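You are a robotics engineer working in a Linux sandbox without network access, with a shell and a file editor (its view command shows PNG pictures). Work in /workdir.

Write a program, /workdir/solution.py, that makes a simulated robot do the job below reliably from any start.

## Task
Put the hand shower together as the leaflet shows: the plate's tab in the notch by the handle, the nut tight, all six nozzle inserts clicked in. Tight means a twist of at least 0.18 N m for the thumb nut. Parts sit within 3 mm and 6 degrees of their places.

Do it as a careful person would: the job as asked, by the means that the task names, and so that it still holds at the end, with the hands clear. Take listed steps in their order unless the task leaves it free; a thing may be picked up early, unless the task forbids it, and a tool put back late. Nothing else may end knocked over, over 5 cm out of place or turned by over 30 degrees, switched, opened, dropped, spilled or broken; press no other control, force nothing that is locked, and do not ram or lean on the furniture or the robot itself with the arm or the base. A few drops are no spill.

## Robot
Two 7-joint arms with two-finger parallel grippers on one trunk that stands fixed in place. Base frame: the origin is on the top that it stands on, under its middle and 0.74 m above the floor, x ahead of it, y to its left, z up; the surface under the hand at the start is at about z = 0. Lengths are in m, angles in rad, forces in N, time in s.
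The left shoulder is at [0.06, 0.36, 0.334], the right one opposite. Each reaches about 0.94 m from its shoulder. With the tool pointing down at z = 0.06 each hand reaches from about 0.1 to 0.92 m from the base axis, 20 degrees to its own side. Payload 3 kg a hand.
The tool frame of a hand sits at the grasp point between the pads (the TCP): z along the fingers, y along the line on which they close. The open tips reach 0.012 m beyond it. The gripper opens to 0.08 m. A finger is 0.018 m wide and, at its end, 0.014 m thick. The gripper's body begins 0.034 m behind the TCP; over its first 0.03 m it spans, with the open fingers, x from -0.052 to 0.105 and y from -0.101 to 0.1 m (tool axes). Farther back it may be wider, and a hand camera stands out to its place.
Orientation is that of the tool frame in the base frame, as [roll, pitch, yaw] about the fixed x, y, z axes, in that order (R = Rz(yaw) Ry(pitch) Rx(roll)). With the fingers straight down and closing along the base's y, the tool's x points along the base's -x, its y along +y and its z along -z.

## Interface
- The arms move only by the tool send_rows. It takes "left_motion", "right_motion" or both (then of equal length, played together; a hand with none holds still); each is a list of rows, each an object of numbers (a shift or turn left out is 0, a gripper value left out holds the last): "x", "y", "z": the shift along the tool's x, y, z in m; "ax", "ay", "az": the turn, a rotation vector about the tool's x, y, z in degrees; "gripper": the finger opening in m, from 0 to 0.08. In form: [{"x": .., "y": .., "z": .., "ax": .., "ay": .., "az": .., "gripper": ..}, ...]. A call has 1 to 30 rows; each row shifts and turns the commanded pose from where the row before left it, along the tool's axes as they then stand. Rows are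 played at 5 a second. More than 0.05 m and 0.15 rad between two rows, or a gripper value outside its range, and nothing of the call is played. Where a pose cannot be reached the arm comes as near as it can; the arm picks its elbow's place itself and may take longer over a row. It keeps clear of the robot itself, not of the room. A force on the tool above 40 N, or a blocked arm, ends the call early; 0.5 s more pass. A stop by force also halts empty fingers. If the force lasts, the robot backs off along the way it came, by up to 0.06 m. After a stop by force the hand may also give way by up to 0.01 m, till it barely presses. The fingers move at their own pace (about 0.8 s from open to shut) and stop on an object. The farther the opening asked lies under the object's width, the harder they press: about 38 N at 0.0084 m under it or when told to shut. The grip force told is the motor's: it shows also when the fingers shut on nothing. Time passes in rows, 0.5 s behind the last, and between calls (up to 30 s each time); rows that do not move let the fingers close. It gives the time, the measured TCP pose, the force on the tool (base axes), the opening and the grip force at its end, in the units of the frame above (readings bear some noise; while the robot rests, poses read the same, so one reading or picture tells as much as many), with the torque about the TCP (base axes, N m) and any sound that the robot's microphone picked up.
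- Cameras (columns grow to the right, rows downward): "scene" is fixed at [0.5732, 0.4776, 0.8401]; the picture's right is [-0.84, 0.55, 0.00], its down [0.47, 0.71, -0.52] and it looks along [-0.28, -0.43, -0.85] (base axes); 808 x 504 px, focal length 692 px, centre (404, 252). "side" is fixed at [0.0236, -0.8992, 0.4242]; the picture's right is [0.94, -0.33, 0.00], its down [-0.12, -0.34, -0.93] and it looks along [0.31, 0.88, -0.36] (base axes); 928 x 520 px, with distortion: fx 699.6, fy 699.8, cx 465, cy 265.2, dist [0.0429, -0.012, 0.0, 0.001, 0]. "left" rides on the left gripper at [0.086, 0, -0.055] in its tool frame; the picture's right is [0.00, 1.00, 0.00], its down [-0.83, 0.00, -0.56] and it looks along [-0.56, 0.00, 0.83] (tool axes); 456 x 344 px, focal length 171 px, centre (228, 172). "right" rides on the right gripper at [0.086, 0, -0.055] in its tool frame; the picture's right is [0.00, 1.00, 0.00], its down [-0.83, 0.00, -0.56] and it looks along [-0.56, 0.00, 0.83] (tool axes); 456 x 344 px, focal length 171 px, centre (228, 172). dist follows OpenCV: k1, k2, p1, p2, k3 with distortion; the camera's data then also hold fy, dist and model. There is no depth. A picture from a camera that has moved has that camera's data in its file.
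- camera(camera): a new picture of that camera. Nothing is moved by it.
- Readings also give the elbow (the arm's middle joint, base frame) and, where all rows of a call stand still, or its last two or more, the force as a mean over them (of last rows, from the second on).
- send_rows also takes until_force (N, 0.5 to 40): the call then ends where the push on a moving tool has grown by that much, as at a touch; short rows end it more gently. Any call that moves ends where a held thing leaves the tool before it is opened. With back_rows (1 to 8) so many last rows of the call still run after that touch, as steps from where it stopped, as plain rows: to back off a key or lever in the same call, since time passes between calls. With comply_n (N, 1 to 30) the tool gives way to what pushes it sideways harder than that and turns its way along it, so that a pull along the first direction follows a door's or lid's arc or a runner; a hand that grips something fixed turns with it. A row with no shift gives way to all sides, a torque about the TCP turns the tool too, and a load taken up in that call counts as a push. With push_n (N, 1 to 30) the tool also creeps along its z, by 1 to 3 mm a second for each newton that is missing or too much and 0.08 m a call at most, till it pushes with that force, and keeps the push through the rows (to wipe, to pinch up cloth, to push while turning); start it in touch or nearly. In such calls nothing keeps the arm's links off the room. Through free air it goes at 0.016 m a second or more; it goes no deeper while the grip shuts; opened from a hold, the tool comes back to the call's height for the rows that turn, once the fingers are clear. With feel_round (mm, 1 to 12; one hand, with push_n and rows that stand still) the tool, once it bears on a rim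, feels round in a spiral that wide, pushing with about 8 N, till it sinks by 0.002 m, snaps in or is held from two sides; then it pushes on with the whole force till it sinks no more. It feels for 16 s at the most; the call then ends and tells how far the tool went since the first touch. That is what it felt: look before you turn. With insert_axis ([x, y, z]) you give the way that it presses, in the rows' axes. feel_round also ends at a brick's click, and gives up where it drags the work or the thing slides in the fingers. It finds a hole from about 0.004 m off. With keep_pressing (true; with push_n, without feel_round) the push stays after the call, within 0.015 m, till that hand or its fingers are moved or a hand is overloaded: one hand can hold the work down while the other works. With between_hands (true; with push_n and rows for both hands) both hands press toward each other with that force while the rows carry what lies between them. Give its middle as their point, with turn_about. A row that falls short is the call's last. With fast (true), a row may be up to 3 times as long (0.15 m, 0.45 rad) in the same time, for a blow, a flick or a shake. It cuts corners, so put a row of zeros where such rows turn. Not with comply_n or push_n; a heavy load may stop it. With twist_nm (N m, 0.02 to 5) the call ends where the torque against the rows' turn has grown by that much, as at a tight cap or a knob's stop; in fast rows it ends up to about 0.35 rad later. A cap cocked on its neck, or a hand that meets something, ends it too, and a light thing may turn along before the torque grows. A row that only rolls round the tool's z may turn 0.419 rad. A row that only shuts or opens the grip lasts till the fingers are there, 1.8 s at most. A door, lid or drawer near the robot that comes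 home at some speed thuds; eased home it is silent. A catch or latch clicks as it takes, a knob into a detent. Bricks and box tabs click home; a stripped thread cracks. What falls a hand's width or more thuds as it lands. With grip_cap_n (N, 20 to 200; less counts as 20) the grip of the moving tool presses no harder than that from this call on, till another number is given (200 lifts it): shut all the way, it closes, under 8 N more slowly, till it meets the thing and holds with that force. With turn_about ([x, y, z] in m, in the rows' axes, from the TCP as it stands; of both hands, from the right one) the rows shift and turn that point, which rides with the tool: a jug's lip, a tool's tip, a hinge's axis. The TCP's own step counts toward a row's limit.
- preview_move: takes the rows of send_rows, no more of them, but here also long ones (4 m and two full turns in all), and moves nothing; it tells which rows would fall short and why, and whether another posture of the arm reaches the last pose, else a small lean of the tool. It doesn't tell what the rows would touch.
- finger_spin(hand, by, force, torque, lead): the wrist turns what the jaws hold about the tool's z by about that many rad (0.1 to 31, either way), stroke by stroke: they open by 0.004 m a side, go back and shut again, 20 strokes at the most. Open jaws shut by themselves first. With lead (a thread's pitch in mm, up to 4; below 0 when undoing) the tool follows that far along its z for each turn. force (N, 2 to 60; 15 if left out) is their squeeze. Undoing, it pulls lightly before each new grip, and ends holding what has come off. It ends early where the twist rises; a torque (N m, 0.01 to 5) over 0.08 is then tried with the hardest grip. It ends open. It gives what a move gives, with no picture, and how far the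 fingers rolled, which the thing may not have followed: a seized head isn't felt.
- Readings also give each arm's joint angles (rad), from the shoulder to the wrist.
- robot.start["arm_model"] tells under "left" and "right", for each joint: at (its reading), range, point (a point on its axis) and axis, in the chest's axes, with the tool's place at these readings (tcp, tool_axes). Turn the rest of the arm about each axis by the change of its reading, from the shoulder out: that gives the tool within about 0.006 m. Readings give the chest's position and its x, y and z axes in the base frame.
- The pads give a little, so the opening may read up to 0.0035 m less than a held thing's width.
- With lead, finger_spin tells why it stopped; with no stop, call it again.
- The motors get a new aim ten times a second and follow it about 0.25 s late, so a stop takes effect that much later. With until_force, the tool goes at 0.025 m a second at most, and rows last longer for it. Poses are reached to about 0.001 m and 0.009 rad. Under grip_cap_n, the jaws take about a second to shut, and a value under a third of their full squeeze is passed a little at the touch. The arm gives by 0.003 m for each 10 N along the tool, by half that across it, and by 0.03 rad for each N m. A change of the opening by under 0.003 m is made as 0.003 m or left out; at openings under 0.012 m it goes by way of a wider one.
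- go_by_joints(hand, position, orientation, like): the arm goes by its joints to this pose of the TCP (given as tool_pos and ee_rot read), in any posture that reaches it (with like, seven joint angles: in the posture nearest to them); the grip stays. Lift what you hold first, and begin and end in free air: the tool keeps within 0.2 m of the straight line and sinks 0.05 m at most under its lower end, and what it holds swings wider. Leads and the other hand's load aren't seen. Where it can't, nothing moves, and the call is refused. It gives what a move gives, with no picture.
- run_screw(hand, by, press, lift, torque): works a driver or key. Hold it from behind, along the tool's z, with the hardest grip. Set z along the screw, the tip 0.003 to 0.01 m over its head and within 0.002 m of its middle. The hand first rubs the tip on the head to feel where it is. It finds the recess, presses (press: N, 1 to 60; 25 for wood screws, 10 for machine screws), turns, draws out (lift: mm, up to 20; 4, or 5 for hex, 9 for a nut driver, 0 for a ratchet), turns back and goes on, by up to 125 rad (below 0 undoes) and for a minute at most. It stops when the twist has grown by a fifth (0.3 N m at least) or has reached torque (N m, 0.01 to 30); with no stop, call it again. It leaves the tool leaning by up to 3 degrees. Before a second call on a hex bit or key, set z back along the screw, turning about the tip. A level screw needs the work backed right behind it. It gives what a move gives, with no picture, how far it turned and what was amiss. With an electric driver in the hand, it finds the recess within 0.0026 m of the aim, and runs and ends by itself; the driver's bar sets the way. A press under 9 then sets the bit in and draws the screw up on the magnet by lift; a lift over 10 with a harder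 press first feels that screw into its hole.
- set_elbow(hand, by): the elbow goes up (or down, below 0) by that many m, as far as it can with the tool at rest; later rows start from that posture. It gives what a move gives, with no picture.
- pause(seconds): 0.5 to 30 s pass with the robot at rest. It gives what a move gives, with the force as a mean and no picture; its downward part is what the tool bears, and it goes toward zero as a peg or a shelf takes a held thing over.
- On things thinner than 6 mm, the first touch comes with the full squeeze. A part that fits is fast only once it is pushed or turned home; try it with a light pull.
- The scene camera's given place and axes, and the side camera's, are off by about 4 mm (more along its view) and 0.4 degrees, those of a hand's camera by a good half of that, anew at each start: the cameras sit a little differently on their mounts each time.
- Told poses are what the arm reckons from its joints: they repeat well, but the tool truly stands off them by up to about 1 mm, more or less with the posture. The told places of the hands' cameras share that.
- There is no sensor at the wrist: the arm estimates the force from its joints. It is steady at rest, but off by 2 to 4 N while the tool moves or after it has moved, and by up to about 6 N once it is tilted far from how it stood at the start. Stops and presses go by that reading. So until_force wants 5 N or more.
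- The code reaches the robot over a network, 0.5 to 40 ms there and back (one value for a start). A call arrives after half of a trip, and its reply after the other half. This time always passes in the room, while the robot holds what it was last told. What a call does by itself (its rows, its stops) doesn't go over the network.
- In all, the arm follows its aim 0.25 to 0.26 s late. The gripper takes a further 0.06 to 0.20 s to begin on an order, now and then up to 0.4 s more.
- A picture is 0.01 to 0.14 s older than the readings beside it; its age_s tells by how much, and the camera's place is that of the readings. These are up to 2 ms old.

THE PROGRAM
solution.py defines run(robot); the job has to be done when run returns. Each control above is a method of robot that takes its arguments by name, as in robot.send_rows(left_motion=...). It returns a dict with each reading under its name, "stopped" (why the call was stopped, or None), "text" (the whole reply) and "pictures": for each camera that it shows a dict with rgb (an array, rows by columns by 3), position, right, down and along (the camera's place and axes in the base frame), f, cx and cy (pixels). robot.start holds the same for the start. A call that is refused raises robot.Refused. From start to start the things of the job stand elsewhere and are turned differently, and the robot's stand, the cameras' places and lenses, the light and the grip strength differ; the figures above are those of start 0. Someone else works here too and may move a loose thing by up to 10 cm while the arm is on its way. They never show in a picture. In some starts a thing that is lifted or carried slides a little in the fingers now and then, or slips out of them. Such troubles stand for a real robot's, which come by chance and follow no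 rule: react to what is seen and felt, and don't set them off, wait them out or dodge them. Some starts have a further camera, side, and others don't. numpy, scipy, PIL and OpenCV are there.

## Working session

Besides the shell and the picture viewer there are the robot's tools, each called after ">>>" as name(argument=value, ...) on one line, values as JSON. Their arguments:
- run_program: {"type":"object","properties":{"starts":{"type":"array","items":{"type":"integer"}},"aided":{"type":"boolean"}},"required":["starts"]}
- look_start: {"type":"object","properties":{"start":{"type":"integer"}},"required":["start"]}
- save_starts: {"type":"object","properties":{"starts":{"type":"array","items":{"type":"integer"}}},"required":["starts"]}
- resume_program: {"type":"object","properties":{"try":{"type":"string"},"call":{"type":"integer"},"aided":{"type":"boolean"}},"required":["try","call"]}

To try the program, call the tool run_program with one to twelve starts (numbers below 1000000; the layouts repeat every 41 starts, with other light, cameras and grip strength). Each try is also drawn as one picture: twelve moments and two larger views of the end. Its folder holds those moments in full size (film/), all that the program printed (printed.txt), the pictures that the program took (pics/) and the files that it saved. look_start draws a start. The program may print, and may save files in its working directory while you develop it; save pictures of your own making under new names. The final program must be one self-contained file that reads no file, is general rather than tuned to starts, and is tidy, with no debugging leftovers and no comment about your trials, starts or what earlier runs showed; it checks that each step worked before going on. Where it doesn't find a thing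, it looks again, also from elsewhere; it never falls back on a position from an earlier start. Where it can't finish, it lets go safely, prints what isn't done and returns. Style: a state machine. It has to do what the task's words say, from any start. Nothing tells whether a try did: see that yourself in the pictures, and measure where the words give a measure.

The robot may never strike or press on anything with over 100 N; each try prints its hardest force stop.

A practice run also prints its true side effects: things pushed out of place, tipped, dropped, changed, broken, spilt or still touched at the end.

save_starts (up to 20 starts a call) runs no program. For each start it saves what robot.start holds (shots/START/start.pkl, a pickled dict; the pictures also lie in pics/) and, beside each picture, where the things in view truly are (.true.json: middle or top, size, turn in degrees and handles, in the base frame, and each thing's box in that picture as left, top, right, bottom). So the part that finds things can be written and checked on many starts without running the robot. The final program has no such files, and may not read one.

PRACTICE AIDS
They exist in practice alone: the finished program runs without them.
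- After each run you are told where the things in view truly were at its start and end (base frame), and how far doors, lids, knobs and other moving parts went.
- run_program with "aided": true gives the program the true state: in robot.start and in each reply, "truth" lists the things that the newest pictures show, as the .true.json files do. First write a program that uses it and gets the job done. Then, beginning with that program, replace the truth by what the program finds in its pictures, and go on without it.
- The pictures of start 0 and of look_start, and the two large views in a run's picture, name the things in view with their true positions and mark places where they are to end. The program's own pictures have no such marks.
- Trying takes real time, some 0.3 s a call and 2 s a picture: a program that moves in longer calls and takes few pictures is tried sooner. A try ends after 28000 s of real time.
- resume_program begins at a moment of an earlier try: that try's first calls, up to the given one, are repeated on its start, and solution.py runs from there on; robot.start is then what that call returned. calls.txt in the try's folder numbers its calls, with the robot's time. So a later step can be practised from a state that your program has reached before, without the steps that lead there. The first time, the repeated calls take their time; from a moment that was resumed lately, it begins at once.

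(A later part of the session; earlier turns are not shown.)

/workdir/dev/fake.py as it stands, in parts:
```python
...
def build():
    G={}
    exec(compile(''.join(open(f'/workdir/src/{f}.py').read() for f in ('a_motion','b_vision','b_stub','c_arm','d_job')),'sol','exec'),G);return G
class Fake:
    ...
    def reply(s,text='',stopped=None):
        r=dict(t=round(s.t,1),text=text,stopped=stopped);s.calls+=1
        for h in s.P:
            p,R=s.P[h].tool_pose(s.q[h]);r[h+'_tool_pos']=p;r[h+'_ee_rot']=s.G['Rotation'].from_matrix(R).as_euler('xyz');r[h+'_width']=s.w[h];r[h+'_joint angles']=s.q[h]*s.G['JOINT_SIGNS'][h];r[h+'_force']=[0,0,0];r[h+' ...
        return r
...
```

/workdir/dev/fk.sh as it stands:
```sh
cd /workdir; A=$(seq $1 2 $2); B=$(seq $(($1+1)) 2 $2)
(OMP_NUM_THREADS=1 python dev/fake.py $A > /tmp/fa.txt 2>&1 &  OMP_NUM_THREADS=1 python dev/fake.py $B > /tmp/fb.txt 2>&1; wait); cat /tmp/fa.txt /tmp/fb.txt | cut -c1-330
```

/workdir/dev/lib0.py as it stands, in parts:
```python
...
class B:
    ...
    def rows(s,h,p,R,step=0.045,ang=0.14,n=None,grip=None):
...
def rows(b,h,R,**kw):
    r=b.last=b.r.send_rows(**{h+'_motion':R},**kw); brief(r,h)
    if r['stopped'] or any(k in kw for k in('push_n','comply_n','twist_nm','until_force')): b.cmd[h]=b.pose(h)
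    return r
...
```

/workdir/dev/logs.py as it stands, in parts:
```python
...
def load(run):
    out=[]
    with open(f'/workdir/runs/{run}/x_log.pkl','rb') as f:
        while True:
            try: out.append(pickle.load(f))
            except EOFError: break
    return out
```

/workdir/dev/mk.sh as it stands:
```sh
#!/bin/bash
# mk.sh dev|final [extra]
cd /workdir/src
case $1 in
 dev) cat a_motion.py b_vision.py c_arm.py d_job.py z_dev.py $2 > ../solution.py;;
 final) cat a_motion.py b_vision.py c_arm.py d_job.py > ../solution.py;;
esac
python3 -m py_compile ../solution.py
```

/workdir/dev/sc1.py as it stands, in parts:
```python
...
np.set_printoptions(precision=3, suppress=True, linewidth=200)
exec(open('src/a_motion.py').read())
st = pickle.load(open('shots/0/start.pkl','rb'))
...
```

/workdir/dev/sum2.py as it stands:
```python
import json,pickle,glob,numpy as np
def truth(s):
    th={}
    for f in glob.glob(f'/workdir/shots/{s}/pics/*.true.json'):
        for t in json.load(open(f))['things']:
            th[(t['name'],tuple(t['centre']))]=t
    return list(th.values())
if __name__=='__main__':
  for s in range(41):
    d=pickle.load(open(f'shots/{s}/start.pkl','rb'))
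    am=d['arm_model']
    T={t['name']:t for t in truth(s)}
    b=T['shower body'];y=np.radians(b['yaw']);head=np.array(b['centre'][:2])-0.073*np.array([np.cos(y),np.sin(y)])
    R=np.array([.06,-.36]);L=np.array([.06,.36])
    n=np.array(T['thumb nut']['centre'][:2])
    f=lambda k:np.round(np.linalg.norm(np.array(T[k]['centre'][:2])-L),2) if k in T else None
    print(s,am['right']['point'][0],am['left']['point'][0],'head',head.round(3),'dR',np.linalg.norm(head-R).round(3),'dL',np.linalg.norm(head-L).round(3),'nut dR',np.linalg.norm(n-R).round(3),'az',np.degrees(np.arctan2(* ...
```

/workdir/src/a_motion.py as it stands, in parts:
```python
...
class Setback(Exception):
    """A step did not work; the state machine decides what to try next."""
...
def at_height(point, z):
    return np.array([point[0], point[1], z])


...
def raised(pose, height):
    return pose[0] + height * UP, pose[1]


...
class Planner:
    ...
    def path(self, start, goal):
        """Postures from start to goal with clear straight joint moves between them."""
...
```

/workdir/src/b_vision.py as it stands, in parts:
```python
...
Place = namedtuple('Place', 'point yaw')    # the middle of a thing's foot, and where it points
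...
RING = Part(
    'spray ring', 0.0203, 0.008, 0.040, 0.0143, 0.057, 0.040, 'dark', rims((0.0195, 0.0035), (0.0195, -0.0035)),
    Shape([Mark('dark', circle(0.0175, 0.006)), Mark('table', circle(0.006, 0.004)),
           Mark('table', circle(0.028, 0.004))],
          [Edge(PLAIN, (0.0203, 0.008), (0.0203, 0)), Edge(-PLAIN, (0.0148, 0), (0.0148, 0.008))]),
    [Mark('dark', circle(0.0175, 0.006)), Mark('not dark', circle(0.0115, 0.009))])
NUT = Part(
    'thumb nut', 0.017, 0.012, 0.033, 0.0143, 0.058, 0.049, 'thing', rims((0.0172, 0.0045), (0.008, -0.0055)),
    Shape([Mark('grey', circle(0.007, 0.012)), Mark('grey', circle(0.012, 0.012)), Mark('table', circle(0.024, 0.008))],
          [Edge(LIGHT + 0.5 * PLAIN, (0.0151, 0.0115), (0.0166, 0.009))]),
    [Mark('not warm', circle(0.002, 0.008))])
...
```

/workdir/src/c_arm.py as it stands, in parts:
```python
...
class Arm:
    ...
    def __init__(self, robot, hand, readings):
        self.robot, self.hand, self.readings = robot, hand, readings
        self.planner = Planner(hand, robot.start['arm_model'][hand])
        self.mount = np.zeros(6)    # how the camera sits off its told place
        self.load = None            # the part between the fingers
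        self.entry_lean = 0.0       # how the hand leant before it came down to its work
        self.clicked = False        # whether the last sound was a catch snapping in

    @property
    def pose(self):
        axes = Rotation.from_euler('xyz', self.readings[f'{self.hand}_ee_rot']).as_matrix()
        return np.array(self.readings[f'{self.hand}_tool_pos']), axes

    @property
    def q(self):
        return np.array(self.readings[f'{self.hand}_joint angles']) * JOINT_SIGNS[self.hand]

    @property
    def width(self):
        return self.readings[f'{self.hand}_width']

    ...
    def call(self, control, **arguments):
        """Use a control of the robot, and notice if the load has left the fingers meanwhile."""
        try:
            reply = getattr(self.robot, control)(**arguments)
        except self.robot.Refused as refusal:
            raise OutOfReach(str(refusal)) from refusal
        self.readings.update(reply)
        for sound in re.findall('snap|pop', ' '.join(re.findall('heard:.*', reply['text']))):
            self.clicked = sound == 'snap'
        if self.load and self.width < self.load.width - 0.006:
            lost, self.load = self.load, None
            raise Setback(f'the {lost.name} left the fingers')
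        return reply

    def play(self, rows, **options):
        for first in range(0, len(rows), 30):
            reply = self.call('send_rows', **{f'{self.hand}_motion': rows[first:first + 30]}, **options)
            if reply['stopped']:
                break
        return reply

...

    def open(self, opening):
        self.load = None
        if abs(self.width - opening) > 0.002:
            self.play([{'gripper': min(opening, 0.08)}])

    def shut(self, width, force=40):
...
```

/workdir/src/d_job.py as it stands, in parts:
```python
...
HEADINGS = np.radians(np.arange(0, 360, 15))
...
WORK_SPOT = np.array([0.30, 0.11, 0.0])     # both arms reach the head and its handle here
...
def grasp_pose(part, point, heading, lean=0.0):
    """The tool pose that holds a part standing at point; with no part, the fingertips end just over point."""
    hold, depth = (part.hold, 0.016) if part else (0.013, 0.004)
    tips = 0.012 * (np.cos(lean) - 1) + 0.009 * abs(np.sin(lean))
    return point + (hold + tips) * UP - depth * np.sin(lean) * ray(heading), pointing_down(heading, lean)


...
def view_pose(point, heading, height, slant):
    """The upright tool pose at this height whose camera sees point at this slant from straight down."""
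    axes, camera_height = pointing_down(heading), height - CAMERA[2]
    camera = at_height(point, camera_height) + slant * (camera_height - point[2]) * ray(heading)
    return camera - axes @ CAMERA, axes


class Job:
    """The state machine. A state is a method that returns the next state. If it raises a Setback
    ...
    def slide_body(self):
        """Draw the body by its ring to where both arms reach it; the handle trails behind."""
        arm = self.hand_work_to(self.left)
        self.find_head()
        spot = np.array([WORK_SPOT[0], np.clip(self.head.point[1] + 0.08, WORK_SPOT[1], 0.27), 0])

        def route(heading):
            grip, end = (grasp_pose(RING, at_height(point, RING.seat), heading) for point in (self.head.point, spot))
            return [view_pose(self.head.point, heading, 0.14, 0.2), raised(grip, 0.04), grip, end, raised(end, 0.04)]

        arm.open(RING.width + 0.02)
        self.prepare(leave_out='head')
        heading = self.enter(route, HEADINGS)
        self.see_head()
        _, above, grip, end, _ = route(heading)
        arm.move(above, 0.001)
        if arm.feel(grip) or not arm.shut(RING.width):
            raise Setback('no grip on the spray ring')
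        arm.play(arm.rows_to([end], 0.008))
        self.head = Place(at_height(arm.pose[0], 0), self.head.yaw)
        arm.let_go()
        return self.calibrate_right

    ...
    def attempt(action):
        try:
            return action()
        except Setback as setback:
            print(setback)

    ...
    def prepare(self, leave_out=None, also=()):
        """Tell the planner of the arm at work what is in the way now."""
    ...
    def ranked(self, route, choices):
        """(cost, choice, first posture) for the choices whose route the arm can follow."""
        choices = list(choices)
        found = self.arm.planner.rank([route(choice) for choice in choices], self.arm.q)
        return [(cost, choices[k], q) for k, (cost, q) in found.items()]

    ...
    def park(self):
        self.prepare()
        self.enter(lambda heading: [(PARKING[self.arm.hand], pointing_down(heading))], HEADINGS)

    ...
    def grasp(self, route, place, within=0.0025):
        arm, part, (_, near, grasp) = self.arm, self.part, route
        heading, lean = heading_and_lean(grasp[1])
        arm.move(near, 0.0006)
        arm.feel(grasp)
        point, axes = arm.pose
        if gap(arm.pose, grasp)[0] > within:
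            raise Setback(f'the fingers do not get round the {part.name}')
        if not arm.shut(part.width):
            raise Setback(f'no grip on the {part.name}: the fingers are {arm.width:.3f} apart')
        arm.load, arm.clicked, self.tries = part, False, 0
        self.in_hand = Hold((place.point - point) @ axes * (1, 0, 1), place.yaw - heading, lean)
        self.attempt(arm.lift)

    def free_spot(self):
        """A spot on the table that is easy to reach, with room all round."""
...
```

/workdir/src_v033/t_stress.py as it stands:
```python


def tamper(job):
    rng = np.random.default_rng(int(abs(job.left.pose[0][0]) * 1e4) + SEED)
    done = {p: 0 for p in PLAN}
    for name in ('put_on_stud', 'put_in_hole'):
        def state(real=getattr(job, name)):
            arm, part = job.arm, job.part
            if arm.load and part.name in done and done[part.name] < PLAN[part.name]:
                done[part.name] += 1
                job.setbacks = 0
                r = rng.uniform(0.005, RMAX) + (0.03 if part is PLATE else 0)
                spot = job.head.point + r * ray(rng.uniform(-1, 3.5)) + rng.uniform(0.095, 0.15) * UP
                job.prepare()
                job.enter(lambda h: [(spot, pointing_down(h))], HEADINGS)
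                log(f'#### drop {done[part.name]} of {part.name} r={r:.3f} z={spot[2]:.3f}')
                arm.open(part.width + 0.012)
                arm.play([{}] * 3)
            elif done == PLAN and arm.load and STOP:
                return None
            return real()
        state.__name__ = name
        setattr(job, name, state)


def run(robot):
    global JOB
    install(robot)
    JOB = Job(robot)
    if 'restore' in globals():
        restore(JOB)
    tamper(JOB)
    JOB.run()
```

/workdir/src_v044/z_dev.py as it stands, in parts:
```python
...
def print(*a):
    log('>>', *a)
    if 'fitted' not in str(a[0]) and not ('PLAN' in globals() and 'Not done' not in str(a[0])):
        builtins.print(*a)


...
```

View /workdir/dev/m.png

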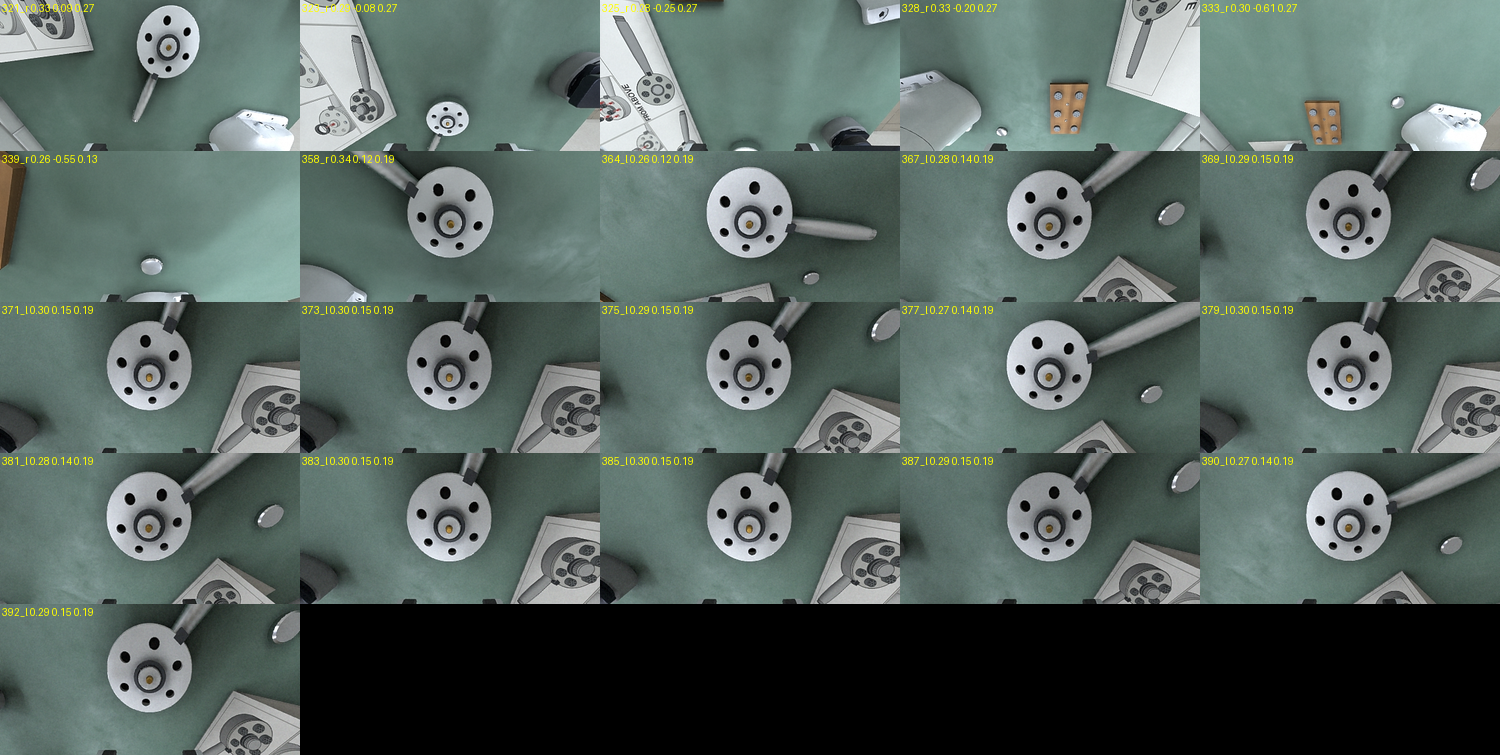

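```bash
cd /workdir; grep -l "handle is out of reach" runs/*/printed.txt; grep -n "gripping\|gripper'" src/[cd]_*.py src/t_*.py | cut -c1-170
cat > /tmp/t1.py <<'E'
import sys;sys.path.insert(0,'/workdir/dev')
from fake import *
G=build();globals().update({k:v for k,v in G.items() if not k.startswith('__')})
r=Fake(G,21);j=Job(r);j.leaflet=Place(np.array([.458,-.086,0]),0.05);j.arm=j.right;j.park();j.arm=j.left
j.head=Place(np.array([.298,.108,0]),-1.6);j.left.open(.06)
for spot in [(.3,.11),(.3,.15),(.3,.19),(.32,.19),(.34,.19),(.36,.19),(.36,.27),(.38,.27),(.34,.11),(.36,.05)]:
    spot=np.array([*spot,0])
    def route(heading):
        grip, end = (grasp_pose(RING, at_height(point, RING.seat), heading) for point in (j.head.point, spot))
        return [view_pose(j.head.point, heading, 0.14, 0.2), raised(grip, 0.04), grip, end, raised(end, 0.04)]
    j.prepare(leave_out='head');print(spot,[int(round(np.degrees(h))) for c,h,q in j.ranked(route,HEADINGS)])
E
python3 /tmp/t1.py
```

```text
runs/045_start103/printed.txt
src/c_arm.py:37:    def gripping(self):
src/c_arm.py:128:        if self.gripping and not self.load:
src/c_arm.py:146:            self.play([{'gripper': min(opening, 0.08)}])
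src/c_arm.py:150:        self.play([{'gripper': 0.0}], grip_cap_n=force)
src/d_job.py:140:        if part is NUT and not self.right.gripping:
src/d_job.py:399:        if arm is self.right or not self.right.gripping:
src/d_job.py:448:        self.arm.play([{'gripper': NUT.width + 0.009}] + [{'az': -np.degrees(angle) / 7}] * 7)
src/t_stress.py:33:                arm.play([{'gripper': part.width + 0.012, 'x': step[0], 'y': step[1]}] + [{'x': step[0], 'y': step[1]}] * 2 + [{}] * 2)
[0.3  0.11 0.  ] [120, 135, 150, 165, 180, 195, 105, 210, 90, 225, 75, 60, 45, 30, 15, 0, 345, 330, 240, 255, 315]
[0.3  0.15 0.  ] [120, 135, 150, 165, 180, 195, 105, 210, 225, 90, 75, 60, 45, 30, 15, 0, 345, 330]
[0.3  0.19 0.  ] []
[0.32 0.19 0.  ] [135, 120, 165, 150, 180, 195, 105, 210, 90, 225, 75, 60, 45, 30, 15, 0, 345]
[0.34 0.19 0.  ] [135, 120, 150, 165, 180, 195, 105, 210, 225, 90, 75, 60, 45, 30, 15, 0, 345, 240, 255, 330]
[0.36 0.19 0.  ] [135, 120, 150, 165, 180, 195, 105, 210, 90, 225, 75, 60, 45, 30, 15, 0, 345, 240, 255, 330]
[0.36 0.27 0.  ] [135, 120, 150, 165, 180, 195, 210, 105, 225, 90, 75, 60, 45, 30, 15, 0]
[0.38 0.27 0.  ] [135, 120, 150, 165, 180, 195, 210, 105, 225, 90, 75, 60, 45, 30, 15, 0, 345, 240, 255, 330]
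[0.34 0.11 0.  ] [120, 135, 150, 165, 180, 195, 105, 210, 90, 225, 75, 60, 45, 30, 15, 0, 345, 240, 255, 330, 315]
[0.36 0.05 0.  ] [120, 135, 150, 165, 180, 195, 105, 210, 90, 225, 75, 60, 45, 30, 15, 0, 345, 330, 240, 255, 315]
```

```bash
cd /workdir; grep -h "note" runs/0[2-4]*/x_dev.txt | grep -o "stopped[^']*'" | sed 's/row [0-9]*/row N/; s/left hand\|right hand/H/' | cut -c1-150 | sort | uniq -c | sort -rn | head -12; grep -h "note" runs/0[2-4]*/x_dev.txt | grep -i "left the\|no longer\|slipped\|leaves" | cut -c1-260 | head -12; cat src/t_stress.py
```

```text
   1147 stopped in row N (H): the force on the tool changed by as much as was asked; the commanded pose now lies on the row'
    244 stopped in row N (H): the torque grew by the amount asked; the commanded pose is now the measured one'
     27 stopped (H): the held thing left the tool; the commanded pose is now the measured one'
     23 stopped in row N (H): the held thing left the tool; the commanded pose is now the measured one'
     21 stopped in row N (H): the force on the tool passed its limit at 40 N (the readings are from after the stop); the commanded pose is now the measured on
     10 stopped in row N (H): it sank and bears again, or is held from two sides; the commanded pose is now the measured one'
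      2 stopped in row N (H): the arm was blocked (forearm on something outside); the commanded pose is now the measured one'
      note left send_rows {} 136.2 [0.2963 0.047  0.09  ] [-0.2, 0.5, -1.4] w 0.0 ['stopped in row 3 (left hand): the held thing left the tool; the commanded pose is now the measured one']
      note left send_rows {} 320.6 [ 0.2215 -0.1132  0.0796] [0.2, -1.3, -0.1] w 0.0 ['stopped in row 3 (left hand): the held thing left the tool; the commanded pose is now the measured one']
      note right go_by_joints {} 494.8 [0.3524 0.1394 0.1461] [-18.4, 23.8, 1.9] w 0.0 ['heard: thud', 'stopped (right hand): the held thing left the tool; the commanded pose is now the measured one']
      note right go_by_joints {} 316.4 [ 0.4706 -0.1668  0.1152] [2.7, -7.2, -1.2] w 0.0005 ['heard: thud', 'stopped (right hand): the held thing left the tool; the commanded pose is now the measured one']
      note right go_by_joints {} 699.0 [0.4521 0.1992 0.0832] [1.2, 0.0, -0.2] w 0.0 ['stops so far: 1, the hardest at 54 N', 'stopped (right hand): the held thing left the tool; the commanded pose is now the measured one']
      note right send_rows {} 1371.4 [ 0.3999 -0.3827  0.0895] [-0.2, 0.2, -1.4] w 0.0 ['stops so far: 1, the hardest at 54 N', 'stopped in row 3 (right hand): the held thing left the tool; the commanded pose is now the measured one']
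      note right send_rows {} 1660.8 [0.3902 0.0518 0.0886] [-0.2, 0.2, -0.7] w 0.0 ['stops so far: 1, the hardest at 54 N', 'stopped in row 4 (right hand): the held thing left the tool; the commanded pose is now the measured one']
      note left go_by_joints {} 40.2 [ 0.2029 -0.1746  0.1103] [1.2, 0.7, -0.8] w 0.0 ['stopped (left hand): the held thing left the tool; the commanded pose is now the measured one']
      note left go_by_joints {} 116.3 [ 0.3468 -0.0554  0.1014] [-0.1, -1.4, -0.4] w 0.0 ['stopped (left hand): the held thing left the tool; the commanded pose is now the measured one']
      note left send_rows {} 82.2 [0.3327 0.0026 0.0903] [1.4, -0.2, 0.7] w 0.0 ['stopped in row 3 (left hand): the held thing left the tool; the commanded pose is now the measured one']
      note left send_rows {} 619.3 [0.4604 0.2092 0.0349] [1.3, -0.3, -0.2] w 0.0 ['stopped in row 7 (left hand): the held thing left the tool; the commanded pose is now the measured one']
      note left send_rows {} 40.4 [ 0.1861 -0.0438  0.0898] [0.1, -3.5, -2.1] w 0.0277 ['stopped in row 3 (left hand): the held thing left the tool; the commanded pose is now the measured one']


def tamper(job):
    rng = np.random.default_rng(int(abs(job.left.pose[0][0]) * 1e4) + SEED)
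    todo = {p: list(k) for p, k in PLAN.items()}
    for name in ('put_on_stud', 'put_in_hole'):
        def state(real=getattr(job, name)):
            arm, part = job.arm, job.part
            fresh = job.setbacks == 0 or todo.get(part.name) and part is not INSERT
            if arm.load and todo.get(part.name) and fresh:
                kind = todo[part.name].pop(0)
                job.setbacks = 0
                here = arm.pose[0]
                if kind == 'f':
                    return job.turn_over
                if kind == 'h':      # on or by the head
                    spot = job.head.point + (rng.uniform(0.02, 0.085) + 0.04 * (part is PLATE)) * ray(rng.uniform(-3.14, 3.14))
                elif kind == 's':    # just over the stud
                    spot = job.seat_point() + rng.uniform(0.003 if part is INSERT else 0.008, 0.03) * ray(rng.uniform(-3.14, 3.14))
                elif kind == 'n':    # near where it was taken
                    spot = here + rng.uniform(0, 0.07) * ray(rng.uniform(-3.14, 3.14))
                else:                # on the way
                    spot = here + rng.uniform(0.2, 0.8) * (job.head.point - here) + rng.uniform(0, 0.05) * ray(rng.uniform(-3.14, 3.14))
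                spot = at_height(spot, 0.093 if kind == 's' else rng.uniform(0.095, 0.15))
                job.prepare()
                try:
                    job.enter(lambda h: [(spot, pointing_down(h))], HEADINGS)
                except OutOfReach:
                    pass
                log(f'#### drop {kind} of {part.name} at {arm.pose[0].round(3)} head {job.head.point.round(3)}')
                arm.load = None
                step = rng.normal(0, 0.006, 2) * (kind not in 'hs')
                arm.play([{'gripper': part.width + 0.012, 'x': step[0], 'y': step[1]}] + [{'x': step[0], 'y': step[1]}] * 2 + [{}] * 2)
            elif not any(todo.values()) and arm.load and STOP:
                return None
            return real()
        state.__name__ = name
        setattr(job, name, state)


def run(robot):
    global JOB
    install(robot)
    JOB = Job(robot)
    tamper(JOB)
    JOB.run()
```

```bash
cd /workdir; cat > dev/ed.py <<'E'
FILES=['src/a_motion.py','src/b_vision.py','src/c_arm.py','src/d_job.py']
S={p:open('/workdir/'+p).read() for p in FILES}
def rep(a,b):
    hits=[p for p in S if a in S[p]]
    assert len(hits)==1 and S[hits[0]].count(a)==1,(hits,a)
    S[hits[0]]=S[hits[0]].replace(a,b)
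def save():
    for p in S: open('/workdir/'+p,'w').write(S[p])
E
cp -r src src_v045; cp solution.py sol_v045.py; python3 - <<'E'
import sys;sys.path.insert(0,'dev')
from ed import *
rep("""    @property
    def gripping(self):
        return self.readings[f'{self.hand}_finger_force'] > 5

""","")
rep("""        self.load = None            # the part between the fingers
""","""        self.gripping = False       # whether the fingers were last told to shut
        self.load = None            # the part between the fingers
""")
rep("""        if self.load and self.width < self.load.width - 0.006:
            lost, self.load = self.load, None
            raise Setback(f'the {lost.name} left the fingers')
""","""        load = self.load
        if load and (self.width < load.width - 0.006 or 'left the tool' in (reply['stopped'] or '')):
            self.open(load.width + 0.01)    # or they would shut on whatever is between them now
            raise Setback(f'the {load.name} left the fingers')
""")
rep("""    def open(self, opening):
        self.load = None
        if abs(self.width - opening) > 0.002:
            self.play([{'gripper': min(opening, 0.08)}])
""","""    def open(self, opening, then=()):
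        \"\"\"Open the fingers, and go on with these rows.\"\"\"
        needed = then or self.gripping or abs(self.width - opening) > 0.002
        self.gripping, self.load = False, None
        if needed:
            self.play([{'gripper': min(opening, 0.08)}, *then])
""")
rep("""        self.play([{'gripper': 0.0}], grip_cap_n=force)
""","""        self.gripping = True
        self.play([{'gripper': 0.0}], grip_cap_n=force)
""")
rep("self.arm.play([{'gripper': NUT.width + 0.009}] + [{'az': -np.degrees(angle) / 7}] * 7)","self.arm.open(NUT.width + 0.009, then=[{'az': -np.degrees(angle) / 7}] * 7)")
rep("""        self.attempt(arm.lift)
""","""        self.attempt(arm.lift)
        self.attempt(arm.draw_back)     # in case the part has slipped out on the way up
""")
rep("""        spot = np.array([WORK_SPOT[0], np.clip(self.head.point[1] + 0.08, WORK_SPOT[1], 0.27), 0])
""","""        onward = np.clip(self.head.point[1] + 0.08 - WORK_SPOT[1], 0, 0.16)     # a second slide goes farther
        spot = WORK_SPOT + onward * np.array([0.5, 1, 0])
""")
save()
E
grep -n "\.load\b" src/d_job.py | cut -c1-140
```

```text
195:        giver, taker = (self.left, self.right) if self.left.load else (self.right, self.left)
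196:        if not giver.load:
223:        taker.load, self.in_hand = part, Hold(np.array([0, 0, part.hold]), 0.0, 0.0)
230:        if not self.arm.load:
241:        if not self.arm.load:
248:        if not arm.load:
346:        arm.load, start = None, arm.pose
365:        if not arm.load:
417:        if self.arm.load:
419:        if self.arm.load:
501:        arm.planner.opening, arm.planner.load_radius = arm.width, arm.load.radius if arm.load else 0
606:        arm.load, arm.clicked, self.tries = part, False, 0
700:            views += self.looks_at(spot, 0.22, 0.1 if self.arm.load is PLATE else 0.4, [across, HEADINGS], most=1)
760:            view = self.look_at(guess.point, *((0.18, 0.1) if self.arm.load is PLATE else (0.14, 0.2)))
```

```bash
cd /workdir; bash dev/mk.sh final; bash dev/fk.sh 0 9
```

```text
0 2 4 6 8 1 3 5 7 9 
```

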